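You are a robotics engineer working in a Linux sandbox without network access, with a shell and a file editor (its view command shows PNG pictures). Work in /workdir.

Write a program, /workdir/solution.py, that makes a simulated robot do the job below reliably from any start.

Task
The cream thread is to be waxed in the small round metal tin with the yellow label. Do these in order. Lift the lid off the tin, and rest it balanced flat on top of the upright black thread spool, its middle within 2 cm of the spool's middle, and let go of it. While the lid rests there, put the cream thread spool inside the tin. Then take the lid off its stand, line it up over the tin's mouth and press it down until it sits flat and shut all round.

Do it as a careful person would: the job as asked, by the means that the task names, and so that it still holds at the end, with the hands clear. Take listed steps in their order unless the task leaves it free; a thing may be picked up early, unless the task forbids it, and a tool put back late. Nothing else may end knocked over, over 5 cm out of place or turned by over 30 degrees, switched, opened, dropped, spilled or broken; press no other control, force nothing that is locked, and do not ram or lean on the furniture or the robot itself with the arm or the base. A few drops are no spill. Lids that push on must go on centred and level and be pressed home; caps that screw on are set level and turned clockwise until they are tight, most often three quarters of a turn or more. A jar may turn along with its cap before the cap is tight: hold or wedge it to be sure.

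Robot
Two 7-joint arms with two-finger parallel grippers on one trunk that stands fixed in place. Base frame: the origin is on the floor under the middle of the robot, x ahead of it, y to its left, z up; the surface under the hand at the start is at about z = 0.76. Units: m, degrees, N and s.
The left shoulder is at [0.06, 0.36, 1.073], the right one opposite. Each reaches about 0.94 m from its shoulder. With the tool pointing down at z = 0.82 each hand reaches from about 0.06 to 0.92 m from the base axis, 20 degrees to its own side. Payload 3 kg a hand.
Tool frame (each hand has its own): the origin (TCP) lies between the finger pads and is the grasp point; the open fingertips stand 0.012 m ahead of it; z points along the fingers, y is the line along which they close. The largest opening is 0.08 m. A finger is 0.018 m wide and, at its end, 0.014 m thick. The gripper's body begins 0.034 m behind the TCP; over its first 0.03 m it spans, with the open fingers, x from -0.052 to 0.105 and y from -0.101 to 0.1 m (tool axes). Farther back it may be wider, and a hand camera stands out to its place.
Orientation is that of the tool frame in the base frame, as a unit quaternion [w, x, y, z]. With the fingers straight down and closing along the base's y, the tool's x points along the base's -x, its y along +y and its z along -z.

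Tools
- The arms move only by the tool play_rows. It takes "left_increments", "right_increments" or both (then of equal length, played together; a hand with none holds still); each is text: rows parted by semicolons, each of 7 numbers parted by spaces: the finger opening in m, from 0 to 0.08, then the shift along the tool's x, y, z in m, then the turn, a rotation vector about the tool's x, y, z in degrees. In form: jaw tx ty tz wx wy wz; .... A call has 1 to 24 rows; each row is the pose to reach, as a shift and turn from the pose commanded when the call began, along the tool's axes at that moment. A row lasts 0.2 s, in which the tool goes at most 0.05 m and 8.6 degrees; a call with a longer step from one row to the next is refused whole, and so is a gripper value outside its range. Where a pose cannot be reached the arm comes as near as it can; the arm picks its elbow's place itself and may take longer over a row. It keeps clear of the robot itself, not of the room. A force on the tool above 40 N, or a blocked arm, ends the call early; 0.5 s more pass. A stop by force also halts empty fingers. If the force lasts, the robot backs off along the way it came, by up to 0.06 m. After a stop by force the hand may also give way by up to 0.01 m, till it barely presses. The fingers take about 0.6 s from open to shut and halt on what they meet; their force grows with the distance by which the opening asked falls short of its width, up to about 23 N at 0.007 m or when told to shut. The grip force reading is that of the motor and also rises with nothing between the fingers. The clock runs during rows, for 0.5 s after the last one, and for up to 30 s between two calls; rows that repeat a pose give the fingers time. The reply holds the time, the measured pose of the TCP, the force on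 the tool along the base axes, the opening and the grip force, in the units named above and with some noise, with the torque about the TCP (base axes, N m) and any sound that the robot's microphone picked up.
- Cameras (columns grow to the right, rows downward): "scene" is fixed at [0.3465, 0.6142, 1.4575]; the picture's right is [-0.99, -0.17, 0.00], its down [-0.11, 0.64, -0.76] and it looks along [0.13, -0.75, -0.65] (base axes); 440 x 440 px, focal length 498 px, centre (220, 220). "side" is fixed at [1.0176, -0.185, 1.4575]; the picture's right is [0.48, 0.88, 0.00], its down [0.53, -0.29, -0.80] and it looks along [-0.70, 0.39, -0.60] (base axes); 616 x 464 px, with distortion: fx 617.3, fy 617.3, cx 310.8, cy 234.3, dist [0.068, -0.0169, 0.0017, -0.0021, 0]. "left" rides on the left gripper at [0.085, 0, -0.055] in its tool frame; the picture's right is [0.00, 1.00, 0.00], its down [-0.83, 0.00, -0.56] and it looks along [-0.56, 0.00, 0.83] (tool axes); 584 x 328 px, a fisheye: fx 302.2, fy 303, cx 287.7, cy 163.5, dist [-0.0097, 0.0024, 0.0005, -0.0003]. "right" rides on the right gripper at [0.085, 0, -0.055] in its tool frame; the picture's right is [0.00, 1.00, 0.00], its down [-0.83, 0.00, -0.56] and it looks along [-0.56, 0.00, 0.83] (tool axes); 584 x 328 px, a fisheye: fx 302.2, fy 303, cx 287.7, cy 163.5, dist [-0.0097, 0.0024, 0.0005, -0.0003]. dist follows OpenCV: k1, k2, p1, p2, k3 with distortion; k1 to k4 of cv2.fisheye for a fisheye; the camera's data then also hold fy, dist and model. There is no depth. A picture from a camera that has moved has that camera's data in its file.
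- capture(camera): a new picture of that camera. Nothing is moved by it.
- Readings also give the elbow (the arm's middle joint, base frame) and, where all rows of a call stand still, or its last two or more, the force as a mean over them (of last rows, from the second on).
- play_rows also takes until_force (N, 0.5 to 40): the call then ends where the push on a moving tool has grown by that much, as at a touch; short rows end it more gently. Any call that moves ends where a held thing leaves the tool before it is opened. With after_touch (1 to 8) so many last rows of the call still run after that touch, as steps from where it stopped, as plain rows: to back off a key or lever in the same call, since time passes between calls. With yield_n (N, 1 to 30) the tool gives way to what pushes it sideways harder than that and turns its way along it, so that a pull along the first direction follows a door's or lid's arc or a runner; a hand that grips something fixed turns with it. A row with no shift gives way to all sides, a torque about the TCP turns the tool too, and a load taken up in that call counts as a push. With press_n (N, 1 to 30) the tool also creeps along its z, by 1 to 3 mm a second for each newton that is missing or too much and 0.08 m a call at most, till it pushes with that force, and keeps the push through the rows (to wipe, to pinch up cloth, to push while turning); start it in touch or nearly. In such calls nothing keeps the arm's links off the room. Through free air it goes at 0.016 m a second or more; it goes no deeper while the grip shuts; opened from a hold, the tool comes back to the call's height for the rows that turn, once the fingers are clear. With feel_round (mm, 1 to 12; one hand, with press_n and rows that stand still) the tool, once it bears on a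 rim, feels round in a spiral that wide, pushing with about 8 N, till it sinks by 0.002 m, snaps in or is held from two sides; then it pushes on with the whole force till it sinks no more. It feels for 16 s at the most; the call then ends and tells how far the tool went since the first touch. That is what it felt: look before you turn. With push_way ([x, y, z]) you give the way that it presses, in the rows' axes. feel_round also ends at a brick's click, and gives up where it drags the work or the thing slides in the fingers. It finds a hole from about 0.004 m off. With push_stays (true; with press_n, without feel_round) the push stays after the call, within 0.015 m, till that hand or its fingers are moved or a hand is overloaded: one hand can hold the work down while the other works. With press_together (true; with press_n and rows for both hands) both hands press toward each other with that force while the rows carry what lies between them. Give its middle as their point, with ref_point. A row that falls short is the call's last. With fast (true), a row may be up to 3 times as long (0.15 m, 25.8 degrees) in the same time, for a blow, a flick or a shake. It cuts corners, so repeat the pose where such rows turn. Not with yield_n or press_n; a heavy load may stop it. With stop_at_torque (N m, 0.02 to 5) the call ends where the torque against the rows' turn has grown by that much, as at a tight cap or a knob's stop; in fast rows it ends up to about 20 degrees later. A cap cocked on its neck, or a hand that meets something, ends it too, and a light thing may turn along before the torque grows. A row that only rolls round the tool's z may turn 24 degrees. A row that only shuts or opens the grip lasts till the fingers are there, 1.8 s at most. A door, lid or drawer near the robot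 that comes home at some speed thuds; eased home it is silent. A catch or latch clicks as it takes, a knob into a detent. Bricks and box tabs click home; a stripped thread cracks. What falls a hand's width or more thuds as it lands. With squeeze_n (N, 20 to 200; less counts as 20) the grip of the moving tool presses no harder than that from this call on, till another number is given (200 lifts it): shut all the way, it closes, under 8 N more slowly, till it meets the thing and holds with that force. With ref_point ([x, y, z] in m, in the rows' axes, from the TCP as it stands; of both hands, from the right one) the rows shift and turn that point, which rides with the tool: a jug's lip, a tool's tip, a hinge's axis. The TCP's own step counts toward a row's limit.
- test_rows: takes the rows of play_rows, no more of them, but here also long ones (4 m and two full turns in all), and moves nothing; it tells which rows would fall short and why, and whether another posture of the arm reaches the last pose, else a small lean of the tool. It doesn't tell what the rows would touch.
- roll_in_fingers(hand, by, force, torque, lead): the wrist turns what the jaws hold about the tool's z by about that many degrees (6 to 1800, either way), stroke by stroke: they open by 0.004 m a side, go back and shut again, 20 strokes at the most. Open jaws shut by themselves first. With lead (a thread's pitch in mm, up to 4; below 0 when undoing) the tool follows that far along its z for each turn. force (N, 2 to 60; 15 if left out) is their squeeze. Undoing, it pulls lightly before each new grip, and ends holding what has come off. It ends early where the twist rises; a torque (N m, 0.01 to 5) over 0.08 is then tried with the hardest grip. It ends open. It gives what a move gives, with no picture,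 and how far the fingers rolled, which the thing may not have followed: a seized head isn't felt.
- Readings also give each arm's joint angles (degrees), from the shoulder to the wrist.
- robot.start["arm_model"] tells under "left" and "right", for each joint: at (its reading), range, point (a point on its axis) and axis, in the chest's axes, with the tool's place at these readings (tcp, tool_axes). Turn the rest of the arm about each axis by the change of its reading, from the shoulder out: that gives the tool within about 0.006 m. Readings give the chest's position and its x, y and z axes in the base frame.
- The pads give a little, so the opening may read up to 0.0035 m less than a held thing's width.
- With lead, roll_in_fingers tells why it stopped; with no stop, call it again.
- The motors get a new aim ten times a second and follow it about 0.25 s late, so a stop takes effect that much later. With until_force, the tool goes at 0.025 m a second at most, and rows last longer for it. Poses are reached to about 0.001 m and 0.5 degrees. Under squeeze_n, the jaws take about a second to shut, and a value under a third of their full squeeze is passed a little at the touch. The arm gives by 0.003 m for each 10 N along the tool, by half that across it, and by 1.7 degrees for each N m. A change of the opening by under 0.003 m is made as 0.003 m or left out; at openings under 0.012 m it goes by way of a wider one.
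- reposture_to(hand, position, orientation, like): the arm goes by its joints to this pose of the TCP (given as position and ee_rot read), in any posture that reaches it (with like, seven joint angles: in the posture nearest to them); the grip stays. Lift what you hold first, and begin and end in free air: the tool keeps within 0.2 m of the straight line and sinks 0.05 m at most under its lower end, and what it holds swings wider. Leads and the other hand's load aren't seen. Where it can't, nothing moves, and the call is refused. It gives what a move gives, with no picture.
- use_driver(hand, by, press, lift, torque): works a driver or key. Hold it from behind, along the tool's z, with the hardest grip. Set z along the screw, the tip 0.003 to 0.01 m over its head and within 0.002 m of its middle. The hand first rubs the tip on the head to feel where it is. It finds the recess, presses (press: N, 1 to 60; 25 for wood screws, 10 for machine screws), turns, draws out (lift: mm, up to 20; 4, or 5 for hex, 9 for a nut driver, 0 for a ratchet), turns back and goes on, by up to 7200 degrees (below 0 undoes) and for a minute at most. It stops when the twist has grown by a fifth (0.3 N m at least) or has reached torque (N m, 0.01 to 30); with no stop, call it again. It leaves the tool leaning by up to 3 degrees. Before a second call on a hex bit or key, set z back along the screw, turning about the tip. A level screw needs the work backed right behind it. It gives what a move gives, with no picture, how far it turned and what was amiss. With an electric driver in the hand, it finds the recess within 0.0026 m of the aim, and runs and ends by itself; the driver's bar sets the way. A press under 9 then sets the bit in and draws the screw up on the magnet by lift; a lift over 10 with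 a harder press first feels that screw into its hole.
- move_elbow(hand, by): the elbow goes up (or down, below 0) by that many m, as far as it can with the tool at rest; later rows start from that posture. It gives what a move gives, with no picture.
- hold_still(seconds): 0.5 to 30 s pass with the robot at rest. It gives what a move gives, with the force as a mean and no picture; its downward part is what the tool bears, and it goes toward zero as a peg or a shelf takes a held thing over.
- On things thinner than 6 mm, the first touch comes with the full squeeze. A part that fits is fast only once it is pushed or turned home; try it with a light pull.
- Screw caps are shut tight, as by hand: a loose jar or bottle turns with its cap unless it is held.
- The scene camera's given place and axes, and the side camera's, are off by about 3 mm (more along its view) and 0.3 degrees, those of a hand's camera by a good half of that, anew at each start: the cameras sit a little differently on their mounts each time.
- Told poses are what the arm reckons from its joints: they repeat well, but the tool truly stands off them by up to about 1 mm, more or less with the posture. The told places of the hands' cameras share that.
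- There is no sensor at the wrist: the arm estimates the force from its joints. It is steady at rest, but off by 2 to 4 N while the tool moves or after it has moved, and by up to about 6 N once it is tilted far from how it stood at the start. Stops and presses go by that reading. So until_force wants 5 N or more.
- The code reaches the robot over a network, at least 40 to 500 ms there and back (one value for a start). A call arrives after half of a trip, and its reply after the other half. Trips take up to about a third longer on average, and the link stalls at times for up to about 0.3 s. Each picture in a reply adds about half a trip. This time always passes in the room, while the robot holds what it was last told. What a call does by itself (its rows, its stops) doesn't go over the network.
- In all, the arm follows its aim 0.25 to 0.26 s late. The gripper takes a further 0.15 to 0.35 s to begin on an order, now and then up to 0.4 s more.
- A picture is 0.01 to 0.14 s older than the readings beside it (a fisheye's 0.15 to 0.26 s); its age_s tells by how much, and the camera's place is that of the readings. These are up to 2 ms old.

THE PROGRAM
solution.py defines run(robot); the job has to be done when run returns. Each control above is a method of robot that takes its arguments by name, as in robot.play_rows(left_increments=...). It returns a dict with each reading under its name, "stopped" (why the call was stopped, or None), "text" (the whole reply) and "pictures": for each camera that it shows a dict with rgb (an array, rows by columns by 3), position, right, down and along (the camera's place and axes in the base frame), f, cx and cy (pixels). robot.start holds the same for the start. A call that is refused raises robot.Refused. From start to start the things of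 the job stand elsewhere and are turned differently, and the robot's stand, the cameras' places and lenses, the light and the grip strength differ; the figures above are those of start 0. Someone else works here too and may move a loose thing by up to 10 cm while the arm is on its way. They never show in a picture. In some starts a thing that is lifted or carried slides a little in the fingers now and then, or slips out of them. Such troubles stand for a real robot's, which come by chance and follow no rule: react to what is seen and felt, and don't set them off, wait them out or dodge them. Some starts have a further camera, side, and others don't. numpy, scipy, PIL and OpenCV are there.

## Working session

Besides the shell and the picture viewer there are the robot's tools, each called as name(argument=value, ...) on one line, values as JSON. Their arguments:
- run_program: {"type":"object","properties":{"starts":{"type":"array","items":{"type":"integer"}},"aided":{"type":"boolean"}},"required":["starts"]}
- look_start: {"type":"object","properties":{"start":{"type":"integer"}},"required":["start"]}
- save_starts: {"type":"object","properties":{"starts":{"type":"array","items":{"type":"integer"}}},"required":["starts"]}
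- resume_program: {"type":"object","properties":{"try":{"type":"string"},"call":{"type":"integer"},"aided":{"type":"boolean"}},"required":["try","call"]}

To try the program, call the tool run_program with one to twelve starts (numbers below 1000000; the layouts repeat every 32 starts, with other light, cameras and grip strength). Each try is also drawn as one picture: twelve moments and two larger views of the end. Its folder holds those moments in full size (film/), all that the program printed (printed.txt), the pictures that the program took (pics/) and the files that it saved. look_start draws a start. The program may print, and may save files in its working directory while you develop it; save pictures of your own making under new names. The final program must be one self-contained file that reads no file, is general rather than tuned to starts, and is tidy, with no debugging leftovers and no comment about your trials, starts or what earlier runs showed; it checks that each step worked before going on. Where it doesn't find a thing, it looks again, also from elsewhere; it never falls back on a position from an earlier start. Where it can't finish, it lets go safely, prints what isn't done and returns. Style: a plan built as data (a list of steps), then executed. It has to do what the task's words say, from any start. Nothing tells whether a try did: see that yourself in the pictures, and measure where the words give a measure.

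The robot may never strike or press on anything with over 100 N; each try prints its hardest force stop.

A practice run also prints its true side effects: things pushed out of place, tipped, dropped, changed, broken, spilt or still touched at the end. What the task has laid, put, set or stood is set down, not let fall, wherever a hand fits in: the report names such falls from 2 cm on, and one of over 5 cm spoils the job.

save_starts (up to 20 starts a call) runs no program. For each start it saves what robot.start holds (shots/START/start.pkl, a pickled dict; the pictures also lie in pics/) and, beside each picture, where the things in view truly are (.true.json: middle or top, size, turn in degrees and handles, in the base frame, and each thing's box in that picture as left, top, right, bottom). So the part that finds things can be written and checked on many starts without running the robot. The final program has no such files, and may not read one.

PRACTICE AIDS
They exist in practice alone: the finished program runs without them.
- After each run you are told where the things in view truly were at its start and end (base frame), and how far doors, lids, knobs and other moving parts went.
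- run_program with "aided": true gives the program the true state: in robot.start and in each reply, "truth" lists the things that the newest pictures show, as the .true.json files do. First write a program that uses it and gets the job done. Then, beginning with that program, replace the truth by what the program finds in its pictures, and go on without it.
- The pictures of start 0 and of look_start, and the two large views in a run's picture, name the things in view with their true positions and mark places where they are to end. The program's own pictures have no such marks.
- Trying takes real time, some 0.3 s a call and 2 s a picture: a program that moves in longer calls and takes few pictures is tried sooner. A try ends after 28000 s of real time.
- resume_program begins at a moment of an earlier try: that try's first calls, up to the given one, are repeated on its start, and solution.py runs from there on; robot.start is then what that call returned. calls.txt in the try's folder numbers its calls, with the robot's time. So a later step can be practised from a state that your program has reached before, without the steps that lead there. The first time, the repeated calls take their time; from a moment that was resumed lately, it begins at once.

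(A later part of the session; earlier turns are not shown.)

```bash
cd /workdir && ls dev runs && cat dev/kin.py dev/lib0.py dev/lib1.py && cat show.sh tab.py
```

```text
dev:
e1.py
e10.py
e11.py
e12.py
e13.py
e2.py
e3.py
e4.py
e5.py
e6.py
e7.py
e8.py
e9.py
feas.py
kin.py
lib0.py
lib1.py
model0.py

runs:
003_start0
004_start0
005_start0
006_start8
007_start8
008_start8
009_start0
009_start5
009_start8
010_start0
011_start0
011_start5
012_start8
013_start8
014_start8
015_start8
016_start5
016_start8
import numpy as np, pickle
from scipy.spatial.transform import Rotation as Rot
def skew(a): return np.array([[0,-a[2],a[1]],[a[2],0,-a[0]],[-a[1],a[0],0]])
class Arm:
    def __init__(s,start,hand):
        m=start['arm_model'][hand]; c=np.array(start['chest position'])
        s.at=np.radians(m['at']); s.lim=np.radians(m['range']); s.pt=np.array(m['point'])+c
        s.ax=np.array(m['axis']); s.ax/=np.linalg.norm(s.ax,axis=1)[:,None]
        s.tcp=np.array(m['tcp'])+c; s.R0=Rot.from_matrix(np.array(m['tool_axes']).T).as_matrix()
        s.K=[skew(a) for a in s.ax]; s.K2=[k@k for k in s.K]
    def fk(s,q):
        R=np.eye(3); t=np.zeros(3); P=np.empty((7,3)); A=np.empty((7,3))
        for i in range(7):
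            P[i]=R@s.pt[i]+t; A[i]=R@s.ax[i]
            d=q[i]-s.at[i]; Ri=np.eye(3)+np.sin(d)*s.K[i]+(1-np.cos(d))*s.K2[i]
            t=t+R@(s.pt[i]-Ri@s.pt[i]); R=R@Ri
        return R@s.tcp+t,R@s.R0,P,A
    def ik(s,p,R,q0,it=60):
        q=np.array(q0,float); mid=s.lim.mean(1); half=(s.lim[:,1]-s.lim[:,0])/2
        for k in range(it):
            pc,Rc,P,A=s.fk(q)
            e=np.r_[p-pc,0.3*Rot.from_matrix(R@Rc.T).as_rotvec()]
            J=np.vstack([np.cross(A,pc-P).T,0.3*A.T])
            Jp=J.T@np.linalg.inv(J@J.T+1e-4*np.eye(6))
            u=(q-mid)/half
            dq=Jp@e+(np.eye(7)-Jp@J)@(-0.3*u**5)*(k<it-10)
            dq*=min(1,0.4/np.abs(dq).max())
            q=np.clip(q+dq,s.lim[:,0],s.lim[:,1])
        return q,np.linalg.norm(e)
def tool(az,tilt,flip=False):
    """z leans from straight down by tilt toward azimuth az; camera below/behind, or on top if flip"""
    R=Rot.from_euler('z',az,degrees=True).as_matrix()@Rot.from_euler('y',-tilt,degrees=True).as_matrix()@np.diag([-1.,1,-1])
    return R@np.diag([-1.,-1,1]) if flip else R
import numpy as np, cv2, pickle
from scipy.spatial.transform import Rotation as Rot

def quat_to_R(q): return Rot.from_quat([q[1],q[2],q[3],q[0]]).as_matrix()
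DOWN=np.diag([-1.,1.,-1.])
def down(yaw=0,pitch=0):
    return Rot.from_euler('z',yaw,degrees=True).as_matrix()@Rot.from_euler('y',pitch,degrees=True).as_matrix()@DOWN
class Bot:
    def __init__(s,robot):
        s.r=robot; s.last=robot.start; s.jaw={h:robot.start[h+'_finger_gap'] for h in('left','right')}; s.n=0; s.truth=robot.start.get('truth')
    def upd(s,rep):
        if 'left_position' in rep: s.last=rep
        if rep.get('truth'): s.truth=rep['truth']
        return rep
    def pose(s,h): return np.array(s.last[h+'_position']),quat_to_R(s.last[h+'_ee_rot'])
    def move(s,h,p=None,R=None,jaw=None,step=0.04,hold=0,**kw):
        p0,R0=s.pose(h)
        p=p0 if p is None else np.array(p,float); R=R0 if R is None else R
        if jaw is not None: s.jaw[h]=jaw
        t=R0.T@(p-p0); w=Rot.from_matrix(R0.T@R).as_rotvec(degrees=True)
        n=int(max(1,np.ceil(np.linalg.norm(t)/step),np.ceil(np.linalg.norm(w)/8)))
        fr=[(i+1)/n for i in range(n)]+[1]*hold
        more=len(fr)>24
        rows=';'.join(' '.join('%.5f'%v for v in [s.jaw[h],*(t*f),*(w*f)]) for f in fr[:24])
        rep=s.upd(s.r.play_rows(**{h+'_increments':rows},**kw))
        s.say(h,rep)
        if more and not rep['stopped']: return s.move(h,p,R,None,step,hold,**kw)
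        return rep
    def say(s,h,rep):
        print('t=%.1f'%rep['clock'],h,rep[h+'_position'],'F',rep[h+'_force'],'M',rep[h+'_moment'],'gap',rep[h+'_finger_gap'],rep[h+'_grasp_force'],rep['stopped'],list(rep.get('pictures',{})))
    def cap(s,c,name=None):
        rep=s.upd(s.r.capture(camera=c))
        return rep['pictures'][c]
    def thing(s,name):
        return [t for t in (s.truth['things'] if isinstance(s.truth,dict) else s.truth) if t['name']==name]
def R_to_quat(R):
    x,y,z,w=Rot.from_matrix(R).as_quat(); return [float(w),float(x),float(y),float(z)]
def best_ik(a,p,R,near,n=12):
    rng=np.random.default_rng(0); best=None
    for k in range(n):
        q0=np.clip(near+(k>0)*rng.normal(0,[.5,.4,.5,.3,1.5,.6,1.5]),a.lim[:,0],a.lim[:,1])
        q,e=a.ik(p,R,q0,40)
        if e<2e-3:
            m=np.degrees(np.minimum(q-a.lim[:,0],a.lim[:,1]-q).min()); P=a.fk(q)[2]
            c=np.degrees(np.abs(q-near)).sum()*0.1-min(m,35)
            if P[4,2]>0.85 and P[3,2]>0.9 and (best is None or c<best[0]): best=(c,q)
    return best[1]
def repose(b,h,p,R):
    a=Arm(MODEL0,h)
    q=best_ik(a,np.array(p),R,np.radians(b.last[h+'_joint angles']))
    print('like',np.degrees(q).round())
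    rep=b.upd(b.r.reposture_to(hand=h,position=[float(v) for v in p],orientation=R_to_quat(R),like=[float(v) for v in np.degrees(q)]))
    b.say(h,rep); print(rep[h+'_joint angles'])
def tr(b):
    for t in b.truth:
        if t['name'] in('lid','small wax polish tin','thread spool'): print('   ',t['name'],t['centre'],t['yaw'],t['tilt'],t['foot_top_z'])
class Hand:
    def __init__(s,b,name):
        s.b=b; s.n=name; s.jaw=b.last[name+'_finger_gap']; s.sync()
        if s.jaw<0.079: s.jaw=max(0,s.jaw-0.009)
    def sync(s): s.p,s.R=s.b.pose(s.n)
    @property
    def meas(s): return s.b.pose(s.n)[0]
    @property
    def F(s): return np.array(s.b.last[s.n+'_force'])
    def path(s,poses,jaw=None,**kw):
        if jaw is not None: s.jaw=jaw
        rows=';'.join(' '.join('%.5f'%v for v in [s.jaw,*(s.R.T@(p-s.p)),*Rot.from_matrix(s.R.T@R).as_rotvec(degrees=True)]) for p,R in poses)
        rep=s.b.upd(s.b.r.play_rows(**{s.n+'_increments':rows},**kw))
        if rep['stopped']: s.sync()
        else: s.p,s.R=poses[-1]
        x=[l for l in rep['text'].split('\n') if not l.startswith(('left','right','chest','clock'))]
        if x and not x[0].startswith('stopped'): print(x)
        return rep
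    def go(s,p=None,R=None,jaw=None,step=0.04,hold=0,n=1,**kw):
        p=s.p if p is None else np.array(p,float); R=s.R if R is None else R
        w=Rot.from_matrix(s.R.T@R).as_rotvec()
        n=int(max(n,np.ceil(np.linalg.norm(p-s.p)/step-1e-6),np.ceil(np.degrees(np.linalg.norm(w))/8)))
        poses=[(s.p+(p-s.p)*(i+1)/n,s.R@Rot.from_rotvec(w*(i+1)/n).as_matrix()) for i in range(n)]+[(p,R)]*hold
        for k in range(0,len(poses),24):
            rep=s.path(poses[k:k+24],jaw,**kw)
            if rep['stopped']: break
        return rep
    def by(s,d,**kw): return s.go(s.p+np.array(d),**kw)
    def err(s):
        p,R=s.b.pose(s.n)
        return np.round((p-s.p)*1000,1),np.round(Rot.from_matrix(R@s.R.T).as_rotvec(degrees=True),2)
    def say(s,t=''): print(t,'z=%.4f'%s.meas[2],*s.err(),'F',s.F,'M',s.b.last[s.n+'_moment'],s.b.last[s.n+'_finger_gap'],s.b.last[s.n+'_grasp_force'],(s.b.last['stopped'] or '')[:60])
def tl(b,h):
    b.cap(h); t=b.thing('small wax polish tin')[0]; l=b.thing('lid')[0]
    print('    tin',t['centre'],t['tilt'],'lid',l['centre'],l['tilt'],l['foot_top_z'])
def land(H,p,tol=0.0003):
    for k in range(5):
        H.go(p+[0,0,0.004]); H.go(p)
        if abs(H.meas[2]-p[2])<tol: break
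def dotpx(rgb):
    f=cv2.GaussianBlur(rgb.astype(np.float32),(0,0),1); y=(f[...,1]-f[...,2])/(f[...,1]+10)
    m=((y>0.33)&(f[...,1]>0.78*f[...,0])).astype(np.uint8); m[:200]=0; m[:,:235]=0; m[:,345:]=0
    n,l,st,c=cv2.connectedComponentsWithStats(m)
    if n<2: return None
    k=1+np.argmax(st[1:,4]); return np.round(c[k],1),st[k,2:]
d=$(ls -d runs/* | tail -1); grep -vE "^(left_|right_|chest|clock|right joints|left joints)" $d/printed.txt | grep -v "thread spool"; ls $d/pics/*.png | xargs -n1 basename | tr '\n' ' '
import pickle,json,glob,os,sys
import numpy as np
for s in sorted(int(x) for x in os.listdir('shots')):
    d=pickle.load(open(f'shots/{s}/start.pkl','rb'))
    th={}
    for f in glob.glob(f'shots/{s}/pics/*.true.json'):
        for t in json.load(open(f))['things']:
            if any(k in t['name'] for k in('spool','tin','lid')) and 'dish' not in t['name']:
                th[(t['name'],tuple(t['centre']))]=t
    print(s,list(d['pictures']),d['left_position'],d['right_position'],d['chest position'], d['pictures']['scene']['position'])
    for k,t in sorted(th.items()): print('    ',t['name'],t['centre'],t['size'],t['yaw'],t['foot_top_z'])
```

```bash
cd /workdir && cat dev/e13.py; python tab.py; cat shots/0/pics/*scene.true.json 2>/dev/null | head -100; ls shots/0 shots/0/pics
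```

```text
def run(robot):
    b=Bot(robot); L=Hand(b,'left'); H=Hand(b,'right')
    L.go([0.5,0.45,1.1])
    sp=min((t['centre'] for t in b.thing('thread spool')),key=lambda c:c[1]); c=np.r_[sp[:2],0]
    H.go(c+[0,0,0.95],tool(90 if abs(sp[1]+0.058)<0.01 else 0,0)); b.cap('right')
    sp=min((t['centre'] for t in b.thing('thread spool')),key=lambda c:np.linalg.norm(c[:2]-H.p[:2])); c=np.r_[sp[:2],0]
    H.go(c+[0,0,0.85],jaw=0.045);H.go(c+[0,0,0.795]); H.go(jaw=0,hold=3); H.by([0,0,0.06]); out=[]
    for k in range(6):
        for d in ([0,0,.05],[0,-.1,0],[0,.1,0],[0,0,-.05]):
            r=H.by(d,step=0.02); b.cap('right')
            t=min(b.thing('thread spool'),key=lambda t:np.linalg.norm(t['centre']-H.meas))
            out.append('%.0f:%s/%d'%(r['clock'],','.join('%.0f'%v for v in (t['centre']-H.meas)*1000),t['tilt']))
            if r['stopped'] or r['right_finger_gap']<0.02: print(' '.join(out),r['stopped']); return
    print(' '.join(out))
0 ['scene', 'right', 'left', 'side'] [0.6153, 0.2493, 1.0435] [0.6287, -0.2689, 1.0455] [-0.0, -0.0001, 1.0729] [0.3465 0.6142 1.4575]
     lid [0.462, 0.019, 0.833] [0.071, 0.071, 0.004] -79.0 [0.832, 0.835]
     small wax polish tin [0.462, 0.019, 0.795] [0.072, 0.072, 0.071] -79.0 [0.76, 0.831]
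     thread spool [0.451, 0.139, 0.781] [0.028, 0.028, 0.043] 149.0 [0.76, 0.803]
     thread spool [0.457, -0.058, 0.781] [0.028, 0.028, 0.043] -164.0 [0.76, 0.803]
1 ['scene', 'right', 'left', 'side'] [0.4089, 0.0367, 1.107] [0.4693, -0.5166, 1.1457] [-0.0001, -0.0, 1.073] [ 0.8337 -0.1815  1.6271]
     lid [0.38, -0.211, 0.833] [0.071, 0.071, 0.004] -99.0 [0.832, 0.835]
     small wax polish tin [0.38, -0.211, 0.795] [0.072, 0.072, 0.071] -99.0 [0.76, 0.831]
     thread spool [0.34, 0.25, 0.781] [0.028, 0.028, 0.043] -90.0 [0.76, 0.803]
     thread spool [0.357, 0.024, 0.781] [0.028, 0.028, 0.043] 55.0 [0.76, 0.803]
     thread spool [0.45, -0.117, 0.781] [0.028, 0.028, 0.043] 77.0 [0.76, 0.803]
2 ['scene', 'right', 'left', 'side'] [0.6342, 0.1093, 1.0612] [0.5253, -0.3862, 1.1119] [0.0001, -0.0, 1.073] [ 0.2576 -0.8019  1.3867]
     lid [0.277, -0.112, 0.833] [0.071, 0.071, 0.004] -89.0 [0.832, 0.835]
     small wax polish tin [0.277, -0.112, 0.795] [0.072, 0.072, 0.071] -89.0 [0.76, 0.831]
     thread spool [0.382, -0.312, 0.781] [0.028, 0.028, 0.043] 102.0 [0.76, 0.803]
     thread spool [0.451, 0.163, 0.781] [0.028, 0.028, 0.043] 136.0 [0.76, 0.803]
3 ['scene', 'right', 'left', 'side'] [0.6502, 0.2336, 1.0458] [0.5239, -0.2545, 1.1005] [-0.0, 0.0001, 1.073] [ 0.9959 -0.2472  1.4622]
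     lid [0.373, -0.031, 0.833] [0.071, 0.071, 0.004] 86.0 [0.832, 0.835]
     small wax polish tin [0.373, -0.031, 0.795] [0.072, 0.072, 0.071] 86.0 [0.76, 0.831]
     thread spool [0.468, -0.15, 0.781] [0.028, 0.028, 0.043] 6.0 [0.76, 0.803]
     thread spool [0.489, 0.133, 0.781] [0.028, 0.028, 0.043] -133.0 [0.76, 0.803]
4 ['scene', 'right', 'left', 'side'] [0.6442, 0.2703, 1.0773] [0.525, -0.1519, 1.0593] [0.0001, -0.0001, 1.0731] [ 0.9474 -0.2329  1.4592]
     lid [0.44, 0.01, 0.833] [0.071, 0.071, 0.004] -179.0 [0.832, 0.835]
     small wax polish tin [0.44, 0.01, 0.795] [0.072, 0.072, 0.071] -179.0 [0.76, 0.831]
     thread spool [0.54, 0.3, 0.781] [0.028, 0.028, 0.043] -90.0 [0.76, 0.803]
     thread spool [0.562, -0.132, 0.781] [0.028, 0.028, 0.043] -9.0 [0.76, 0.803]
     thread spool [0.654, 0.167, 0.781] [0.028, 0.028, 0.043] -104.0 [0.76, 0.803]
5 ['scene', 'right', 'left', 'side'] [0.5997, 0.1564, 1.0829] [0.4117, -0.3681, 1.0729] [-0.0, 0.0, 1.0731] [ 0.8437 -0.0649  1.6358]
     lid [0.419, -0.105, 0.833] [0.071, 0.071, 0.004] -47.0 [0.832, 0.835]
     small wax polish tin [0.419, -0.105, 0.795] [0.072, 0.072, 0.071] -47.0 [0.76, 0.831]
     thread spool [0.368, 0.053, 0.781] [0.028, 0.028, 0.043] -98.0 [0.76, 0.803]
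     thread spool [0.409, -0.239, 0.781] [0.028, 0.028, 0.043] -76.0 [0.76, 0.803]
6 ['scene', 'right', 'left', 'side'] [0.5786, 0.3614, 1.0484] [0.6458, -0.1166, 1.1442] [-0.0001, 0.0, 1.0729] [ 0.6651 -0.4878  1.482 ]
     lid [0.412, 0.071, 0.833] [0.071, 0.071, 0.004] -17.0 [0.832, 0.835]
     small wax polish tin [0.412, 0.071, 0.795] [0.072, 0.072, 0.071] -17.0 [0.76, 0.831]
     thread spool [0.36, -0.078, 0.781] [0.028, 0.028, 0.043] 108.0 [0.76, 0.803]
     thread spool [0.372, 0.26, 0.781] [0.028, 0.028, 0.043] -115.0 [0.76, 0.803]
     tiny grey feather [0.687, 0.326, 0.76] [0.017, 0.008, 0.001] 52.0 [0.76, 0.761]
7 ['scene', 'right', 'left', 'side'] [0.5608, 0.1847, 1.1476] [0.5924, -0.3386, 1.0946] [0.0, -0.0002, 1.073] [ 0.1913 -0.7399  1.3952]
     lid [0.437, -0.074, 0.833] [0.071, 0.071, 0.004] -6.0 [0.832, 0.835]
     small wax polish tin [0.437, -0.074, 0.795] [0.072, 0.072, 0.071] -6.0 [0.76, 0.831]
     thread spool [0.388, -0.264, 0.781] [0.028, 0.028, 0.043] 2.0 [0.76, 0.803]
     thread spool [0.413, 0.157, 0.781] [0.028, 0.028, 0.043] -46.0 [0.76, 0.803]
8 ['scene', 'right', 'left', 'side'] [0.5877, 0.1906, 1.105] [0.5842, -0.2218, 1.1352] [-0.0, -0.0, 1.073] [0.1793 0.6501 1.4453]
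     lid [0.36, -0.011, 0.833] [0.071, 0.071, 0.004] -163.0 [0.832, 0.835]
     small wax polish tin [0.36, -0.011, 0.795] [0.072, 0.072, 0.071] -163.0 [0.76, 0.831]
     thread spool [0.428, 0.218, 0.781] [0.028, 0.028, 0.043] -17.0 [0.76, 0.803]
     thread spool [0.466, -0.179, 0.781] [0.028, 0.028, 0.043] 106.0 [0.76, 0.803]
9 ['scene', 'right', 'left', 'side'] [0.5168, 0.1904, 1.102] [0.4835, -0.1911, 1.12] [0.0001, 0.0, 1.0729] [ 0.7491 -0.1585  1.5634]
     lid [0.428, 0.003, 0.833] [0.071, 0.071, 0.004] -12.0 [0.832, 0.835]
     small wax polish tin [0.428, 0.003, 0.795] [0.072, 0.072, 0.071] -12.0 [0.76, 0.831]
     thread spool [0.371, 0.184, 0.781] [0.028, 0.028, 0.043] -42.0 [0.76, 0.803]
     thread spool [0.43, -0.163, 0.781] [0.028, 0.028, 0.043] -16.0 [0.76, 0.803]
10 ['scene', 'right', 'left', 'side'] [0.5705, 0.153, 1.0685] [0.5442, -0.2709, 1.0825] [0.0002, -0.0001, 1.0731] [0.4427 0.4887 1.5373]
     lid [0.309, -0.057, 0.833] [0.071, 0.071, 0.004] -169.0 [0.832, 0.835]
     small wax polish tin [0.309, -0.057, 0.795] [0.072, 0.072, 0.071] -169.0 [0.76, 0.831]
     thread spool [0.357, 0.161, 0.781] [0.028, 0.028, 0.043] 100.0 [0.76, 0.803]
     thread spool [0.397, -0.01, 0.781] [0.028, 0.028, 0.043] 45.0 [0.76, 0.803]
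11 ['scene', 'right', 'left', 'side'] [0.6251, 0.1652, 1.1132] [0.5319, -0.3102, 1.0794] [0.0001, 0.0001, 1.073] [0.4464 0.5881 1.4634]
     lid [0.367, -0.051, 0.833] [0.071, 0.071, 0.004] 26.0 [0.832, 0.835]
     small wax polish tin [0.367, -0.051, 0.795] [0.072, 0.072, 0.071] 26.0 [0.76, 0.831]
     thread spool [0.373, -0.181, 0.781] [0.028, 0.028, 0.043] -119.0 [0.76, 0.803]
     thread spool [0.436, 0.161, 0.781] [0.028, 0.028, 0.043] -132.0 [0.76, 0.803]
12 ['scene', 'right', 'left', 'side'] [0.4787, 0.2551, 1.1021] [0.6518, -0.2102, 1.0724] [0.0, -0.0, 1.0731] [ 0.4084 -0.7109  1.3894]
     lid [0.292, 0.008, 0.833] [0.071, 0.071, 0.004] 70.0 [0.832, 0.835]
     small wax polish tin [0.292, 0.008, 0.795] [0.072, 0.072, 0.071] 70.0 [0.76, 0.831]
     thread spool [0.39, 0.35, 0.781] [0.028, 0.028, 0.043] -90.0 [0.76, 0.803]
     thread spool [0.441, 0.039, 0.781] [0.028, 0.028, 0.043] -150.0 [0.76, 0.803]
     thread spool [0.497, 0.14, 0.781] [0.028, 0.028, 0.043] 160.0 [0.76, 0.803]
13 ['scene', 'right', 'left', 'side'] [0.5357, 0.1397, 1.074] [0.5702, -0.3307, 1.0692] [0.0002, 0.0002, 1.0729] [0.4276 0.5863 1.5058]
     lid [0.315, -0.095, 0.833] [0.071, 0.071, 0.004] 45.0 [0.832, 0.835]
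     small wax polish tin [0.315, -0.095, 0.795] [0.072, 0.072, 0.071] 45.0 [0.76, 0.831]
     thread spool [0.415, 0.201, 0.781] [0.028, 0.028, 0.043] 87.0 [0.76, 0.803]
     thread spool [0.443, -0.116, 0.781] [0.028, 0.028, 0.043] -165.0 [0.76, 0.803]
14 ['scene', 'right', 'left', 'side'] [0.5263, 0.224, 1.1119] [0.6033, -0.331, 1.1474] [0.0001, 0.0, 1.0732] [ 0.9117 -0.099   1.6571]
     lid [0.438, -0.073, 0.833] [0.071, 0.071, 0.004] -48.0 [0.832, 0.835]
     small wax polish tin [0.438, -0.073, 0.795] [0.072, 0.072, 0.071] -48.0 [0.76, 0.831]
     thread spool [0.39, 0.3, 0.781] [0.028, 0.028, 0.043] -90.0 [0.76, 0.803]
     thread spool [0.453, -0.219, 0.781] [0.028, 0.028, 0.043] -94.0 [0.76, 0.803]
     thread spool [0.453, 0.267, 0.781] [0.028, 0.028, 0.043] 114.0 [0.76, 0.803]
15 ['scene', 'right', 'left', 'side'] [0.5326, 0.1723, 1.1173] [0.4898, -0.2305, 1.0828] [-0.0001, 0.0001, 1.073] [1.1041 0.1551 1.6008]
     lid [0.659, -0.178, 0.833] [0.071, 0.071, 0.004] 31.0 [0.832, 0.835]
     small wax polish tin [0.659, -0.178, 0.795] [0.072, 0.072, 0.071] 31.0 [0.76, 0.831]
     thread spool [0.69, 0.35, 0.781] [0.028, 0.028, 0.043] -90.0 [0.76, 0.803]
     thread spool [0.778, -0.007, 0.781] [0.028, 0.028, 0.043] 6.0 [0.76, 0.803]
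     thread spool [0.805, 0.276, 0.781] [0.028, 0.028, 0.043] 41.0 [0.76, 0.803]
16 ['scene', 'right', 'left', 'side'] [0.5583, 0.0946, 1.1112] [0.4852, -0.3002, 1.1217] [-0.0, 0.0, 1.0732] [ 1.1116 -0.0948  1.3783]
     lid [0.553, -0.175, 0.833] [0.071, 0.071, 0.004] -176.0 [0.832, 0.835]
     small wax polish tin [0.553, -0.175, 0.795] [0.072, 0.072, 0.071] -176.0 [0.76, 0.831]
     thread spool [0.54, 0.3, 0.781] [0.028, 0.028, 0.043] -90.0 [0.76, 0.803]
     thread spool [0.573, 0.181, 0.781] [0.028, 0.028, 0.043] 31.0 [0.76, 0.803]
     thread spool [0.63, -0.161, 0.781] [0.028, 0.028, 0.043] -117.0 [0.76, 0.803]
17 ['scene', 'right', 'left', 'side'] [0.4089, 0.0407, 1.0586] [0.5254, -0.4453, 1.1346] [0.0, -0.0, 1.0731] [ 0.1897 -0.7523  1.554 ]
     lid [0.359, -0.148, 0.833] [0.071, 0.071, 0.004] 110.0 [0.832, 0.835]
     small wax polish tin [0.359, -0.148, 0.795] [0.072, 0.072, 0.071] 110.0 [0.76, 0.831]
     thread spool [0.34, 0.3, 0.781] [0.028, 0.028, 0.043] -90.0 [0.76, 0.803]
     thread spool [0.361, 0.202, 0.781] [0.028, 0.028, 0.043] 154.0 [0.76, 0.803]
     thread spool [0.455, -0.147, 0.781] [0.028, 0.028, 0.043] -92.0 [0.76, 0.803]
18 ['scene', 'right', 'left', 'side'] [0.6372, 0.2468, 1.1147] [0.5592, -0.3088, 1.1264] [0.0001, 0.0, 1.073] [0.5635 0.569  1.5467]
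     lid [0.421, -0.071, 0.833] [0.071, 0.071, 0.004] 79.0 [0.832, 0.835]
     small wax polish tin [0.421, -0.071, 0.795] [0.072, 0.072, 0.071] 79.0 [0.76, 0.831]
     thread spool [0.389, 0.093, 0.781] [0.028, 0.028, 0.043] -12.0 [0.76, 0.803]
     thread spool [0.394, 0.002, 0.781] [0.028, 0.028, 0.043] 12.0 [0.76, 0.803]
     tiny grey feather [0.687, 0.226, 0.76] [0.017, 0.008, 0.001] 52.0 [0.76, 0.761]
19 ['scene', 'right', 'left', 'side'] [0.5366, 0.19, 1.0808] [0.5658, -0.3321, 1.103] [0.0001, -0.0, 1.0729] [ 1.1033 -0.1831  1.5768]
     lid [0.704, -0.08, 0.833] [0.071, 0.071, 0.004] 155.0 [0.832, 0.835]
     small wax polish tin [0.704, -0.08, 0.795] [0.072, 0.072, 0.071] 155.0 [0.76, 0.831]
     thread spool [0.79, 0.25, 0.781] [0.028, 0.028, 0.043] -90.0 [0.76, 0.803]
     thread spool [0.823, -0.131, 0.781] [0.028, 0.028, 0.043] -143.0 [0.76, 0.803]
     thread spool [0.847, 0.085, 0.781] [0.028, 0.028, 0.043] 163.0 [0.76, 0.803]
{"time_s": 0.0, "things": [{"name": "small wax polish tin", "centre": [0.462, 0.019, 0.795], "size": [0.072, 0.072, 0.071], "yaw": -79.0, "tilt": 0, "foot_top_z": [0.76, 0.831], "box": [190, 255, 232, 313]}, {"name": "lid", "centre": [0.462, 0.019, 0.833], "size": [0.071, 0.071, 0.004], "yaw": -79.0, "tilt": 0, "foot_top_z": [0.832, 0.835], "box": [192, 255, 230, 283]}, {"name": "thread spool", "centre": [0.451, 0.139, 0.781], "size": [0.028, 0.028, 0.043], "yaw": 149.0, "tilt": 0, "foot_top_z": [0.76, 0.803], "box": [196, 329, 213, 359]}, {"name": "thread spool", "centre": [0.457, -0.058, 0.781], "size": [0.028, 0.028, 0.043], "yaw": -164.0, "tilt": 0, "foot_top_z": [0.76, 0.803], "box": [214, 247, 228, 261]}, {"name": "vice jaw", "centre": [0.62, -0.318, 0.815], "moves": "slides", "axis": [0.0, 1.0, 0.0], "now": 0.0, "shut_open":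 [0.0, 0.012], "box": [158, 153, 181, 171]}, {"name": "vice screw", "centre": [0.62, -0.397, 0.812], "handles": [[0.62, -0.401, 0.812]], "moves": "turns", "axis": [0.0, 1.0, 0.0], "pivot": [0.62, -0.385, 0.812], "now": 0.0, "shut_open": [0.0, 1440.0], "box": [169, 142, 189, 149]}, {"name": "sanding disc", "centre": [0.832, -0.25, 0.835], "moves": "turns", "axis": [1.0, 0.0, 0.0], "pivot": [0.83, -0.25, 0.835], "now": 0.0, "shut_open": [0.0, 360.0]}, {"name": "barred wing feather", "centre": [0.669, 0.336, 0.764], "size": [0.192, 0.021, 0.008], "yaw": -21.0, "tilt": 0, "foot_top_z": [0.76, 0.768], "box": [0, 418, 32, 440]}, {"name": "waste quill stub", "centre": [0.586, -0.178, 0.766], "size": [0.017, 0.004, 0.004], "yaw": -81.0, "tilt": 0, "foot_top_z": [0.764, 0.768]}, {"name": "wooden stirring stick", "centre": [0.695, -0.215, 0.761], "size": [0.114, 0.009, 0.002], "yaw": -98.0, "tilt": 0, "foot_top_z": [0.76, 0.762], "box": [124, 190, 141, 212]}, {"name": "tin scrap dish", "centre": [0.58, -0.17, 0.772], "size": [0.086, 0.084, 0.025], "yaw": -90.0, "tilt": 0, "foot_top_z": [0.76, 0.785], "box": [152, 203, 193, 235]}, {"name": "white goose feather", "centre": [0.68, 0.154, 0.77], "size": [0.22, 0.034, 0.011], "yaw": -1.0, "tilt": 0, "foot_top_z": [0.764, 0.775], "box": [9, 326, 132, 350]}, {"name": "waste quill stub", "centre": [0.598, -0.162, 0.766], "size": [0.019, 0.004, 0.004], "yaw": -69.0, "tilt": 0, "foot_top_z": [0.764, 0.768]}, {"name": "waste quill stub", "centre": [0.562, -0.178, 0.766], "size": [0.013, 0.004, 0.004], "yaw": -105.0, "tilt": 0, "foot_top_z": [0.764, 0.768]}, {"name": "waste quill stub", "centre": [0.574, -0.162, 0.766], "size": [0.015, 0.004, 0.004], "yaw": -93.0, "tilt": 0, "foot_top_z": [0.764, 0.768]}, {"name": "speckled pheasant feather",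 "centre": [0.691, 0.347, 0.763], "size": [0.143, 0.026, 0.008], "yaw": -11.0, "tilt": 0, "foot_top_z": [0.759, 0.767]}]}shots/0:
pics
start.pkl

shots/0/pics:
000_left.json
000_left.png
000_left.true.json
000_right.json
000_right.png
000_right.true.json
000_scene.json
000_scene.png
000_scene.true.json
000_side.json
000_side.png
000_side.true.json
```

```bash
cd /workdir && python mont.py /tmp/m.png 2 1.3 start0/pics/000_scene.png start0/pics/000_side.png start0/pics/000_left.png start0/pics/000_right.png; cat dev/e12.py dev/e11.py; cat dev/e5.py; cat mont.py
```

```text
def run(robot):
    b=Bot(robot); L=Hand(b,'left'); H=Hand(b,'right'); L.R=tool(-30,0)
    for sq in (20,200,20,200):
        L.go([0.403,0.134,0.87],jaw=0.08); b.cap('left'); lid=np.array(b.thing('lid')[0]['centre']); lid[2]=0
        L.go(lid+[0,0,0.785])
        land(L,lid+[0,0,0.7729]); L.go(jaw=0,hold=3,squeeze_n=sq); L.say('grip %d'%sq); print(dotpx(b.cap('left')['rgb']))
        for d in ([0,0,.02],[0,0,.04],[0,0,.05],[0,-.1,0],[0,.1,0],[0,0,-.1]):
            r=L.by(d,step=0.02); p=b.cap('left')
            print('   ',d,dotpx(p['rgb']),r['left_finger_gap'],np.round(np.array(b.thing('lid')[0]['centre'])-L.meas,4),b.thing('lid')[0]['tilt'])
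            if r['stopped']: break
        else:
            L.by([0,0,-0.009]); L.go(jaw=0.08,hold=3)
def land(H,p,tol=0.0003):
    for k in range(5):
        H.go(p+[0,0,0.004]); H.go(p)
        if abs(H.meas[2]-p[2])<tol: break
def run(robot):
    b=Bot(robot); L=Hand(b,'left'); H=Hand(b,'right'); L.R=tool(-30,0)
    b.cap('left'); tr(b)
    tin=np.array([0.36,-0.011,0]); lid=np.array(b.thing('lid')[0]['centre']); top=lid[2]+0.002; lid[2]=0
    L.go(lid+[0,0,0.87],jaw=0.04); b.cap('left')
    L.go(lid+[0,0,top+0.025]); L.by([0,0,-0.02],step=0.002,until_force=5); L.say('touch'); z=L.meas[2]
    L.by([0,0,0.01]); L.go(jaw=0.08,hold=3); b.cap('left')
    land(L,lid+[0,0,z-0.0033]); L.say(); L.go(jaw=0,hold=3); L.say('grip'); b.cap('left')
    L.go(lid+[0,0,0.885],step=0.02); L.go(tin+[0,0,0.885],step=0.02); tl(b,'left')
    L.go(tin+[0,0,0.852],step=0.02); tl(b,'left')
    for k in range(11):
        L.by([0,0,-0.0015],n=1); L.say('down'); 
        if k>2: tl(b,'left')
    L.by([0,0,0.009]); L.say('up'); tl(b,'left')
    L.by([0,0,0.009],n=4); L.say('up'); tl(b,'left')
def rel(b,h,d,n=3,**kw):
    t=b.pose(h)[1].T@np.array(d,float)
    r=b.upd(b.r.play_rows(**{h+'_increments':';'.join(['%f %f %f %f 0 0 0'%(b.jaw[h],*t)]*n)},**kw))
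    b.say(h,r); x=[l for l in r['text'].split('\n') if not l.startswith(('left','right','chest','clock'))]
    if x: print(x)
def run(robot):
    b=Bot(robot); b.jaw={'left':0.06,'right':0.06}
    print('fine pull')
    for k in range(10):
        rel(b,'left',[0,0,0.0005]); b.say('right',b.last)
    b.cap('left'); tr(b)
    print('fine push')
    for k in range(14):
        rel(b,'left',[0,0,-0.0008])
    b.cap('left'); tr(b)
    rel(b,'left',[0,0,0.003])
    b.move('right',jaw=0.08,hold=3)
    print('lift without holder')
    for k in range(5):
        rel(b,'left',[0,0,0.0015])
    b.cap('left'); tr(b)
import sys,cv2,numpy as np
out=sys.argv[1]; cols=int(sys.argv[2]); sc=float(sys.argv[3]); fs=sys.argv[4:]
ims=[]
for f in fs:
    i=cv2.imread(f); i=cv2.resize(i,None,fx=sc,fy=sc,interpolation=cv2.INTER_CUBIC if sc>1 else cv2.INTER_AREA)
    cv2.putText(i,'/'.join(f.replace('runs/','').replace('/pics','').split('/')[-2:])[:-4],(3,14),0,0.45,(0,255,0),1); ims.append(i)
H=max(i.shape[0] for i in ims); W=max(i.shape[1] for i in ims)
rows=(len(ims)+cols-1)//cols
M=np.zeros((H*rows,W*cols,3),np.uint8)
for k,i in enumerate(ims): M[k//cols*H:k//cols*H+i.shape[0],k%cols*W:k%cols*W+i.shape[1]]=i
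cv2.imwrite(out,M)
```

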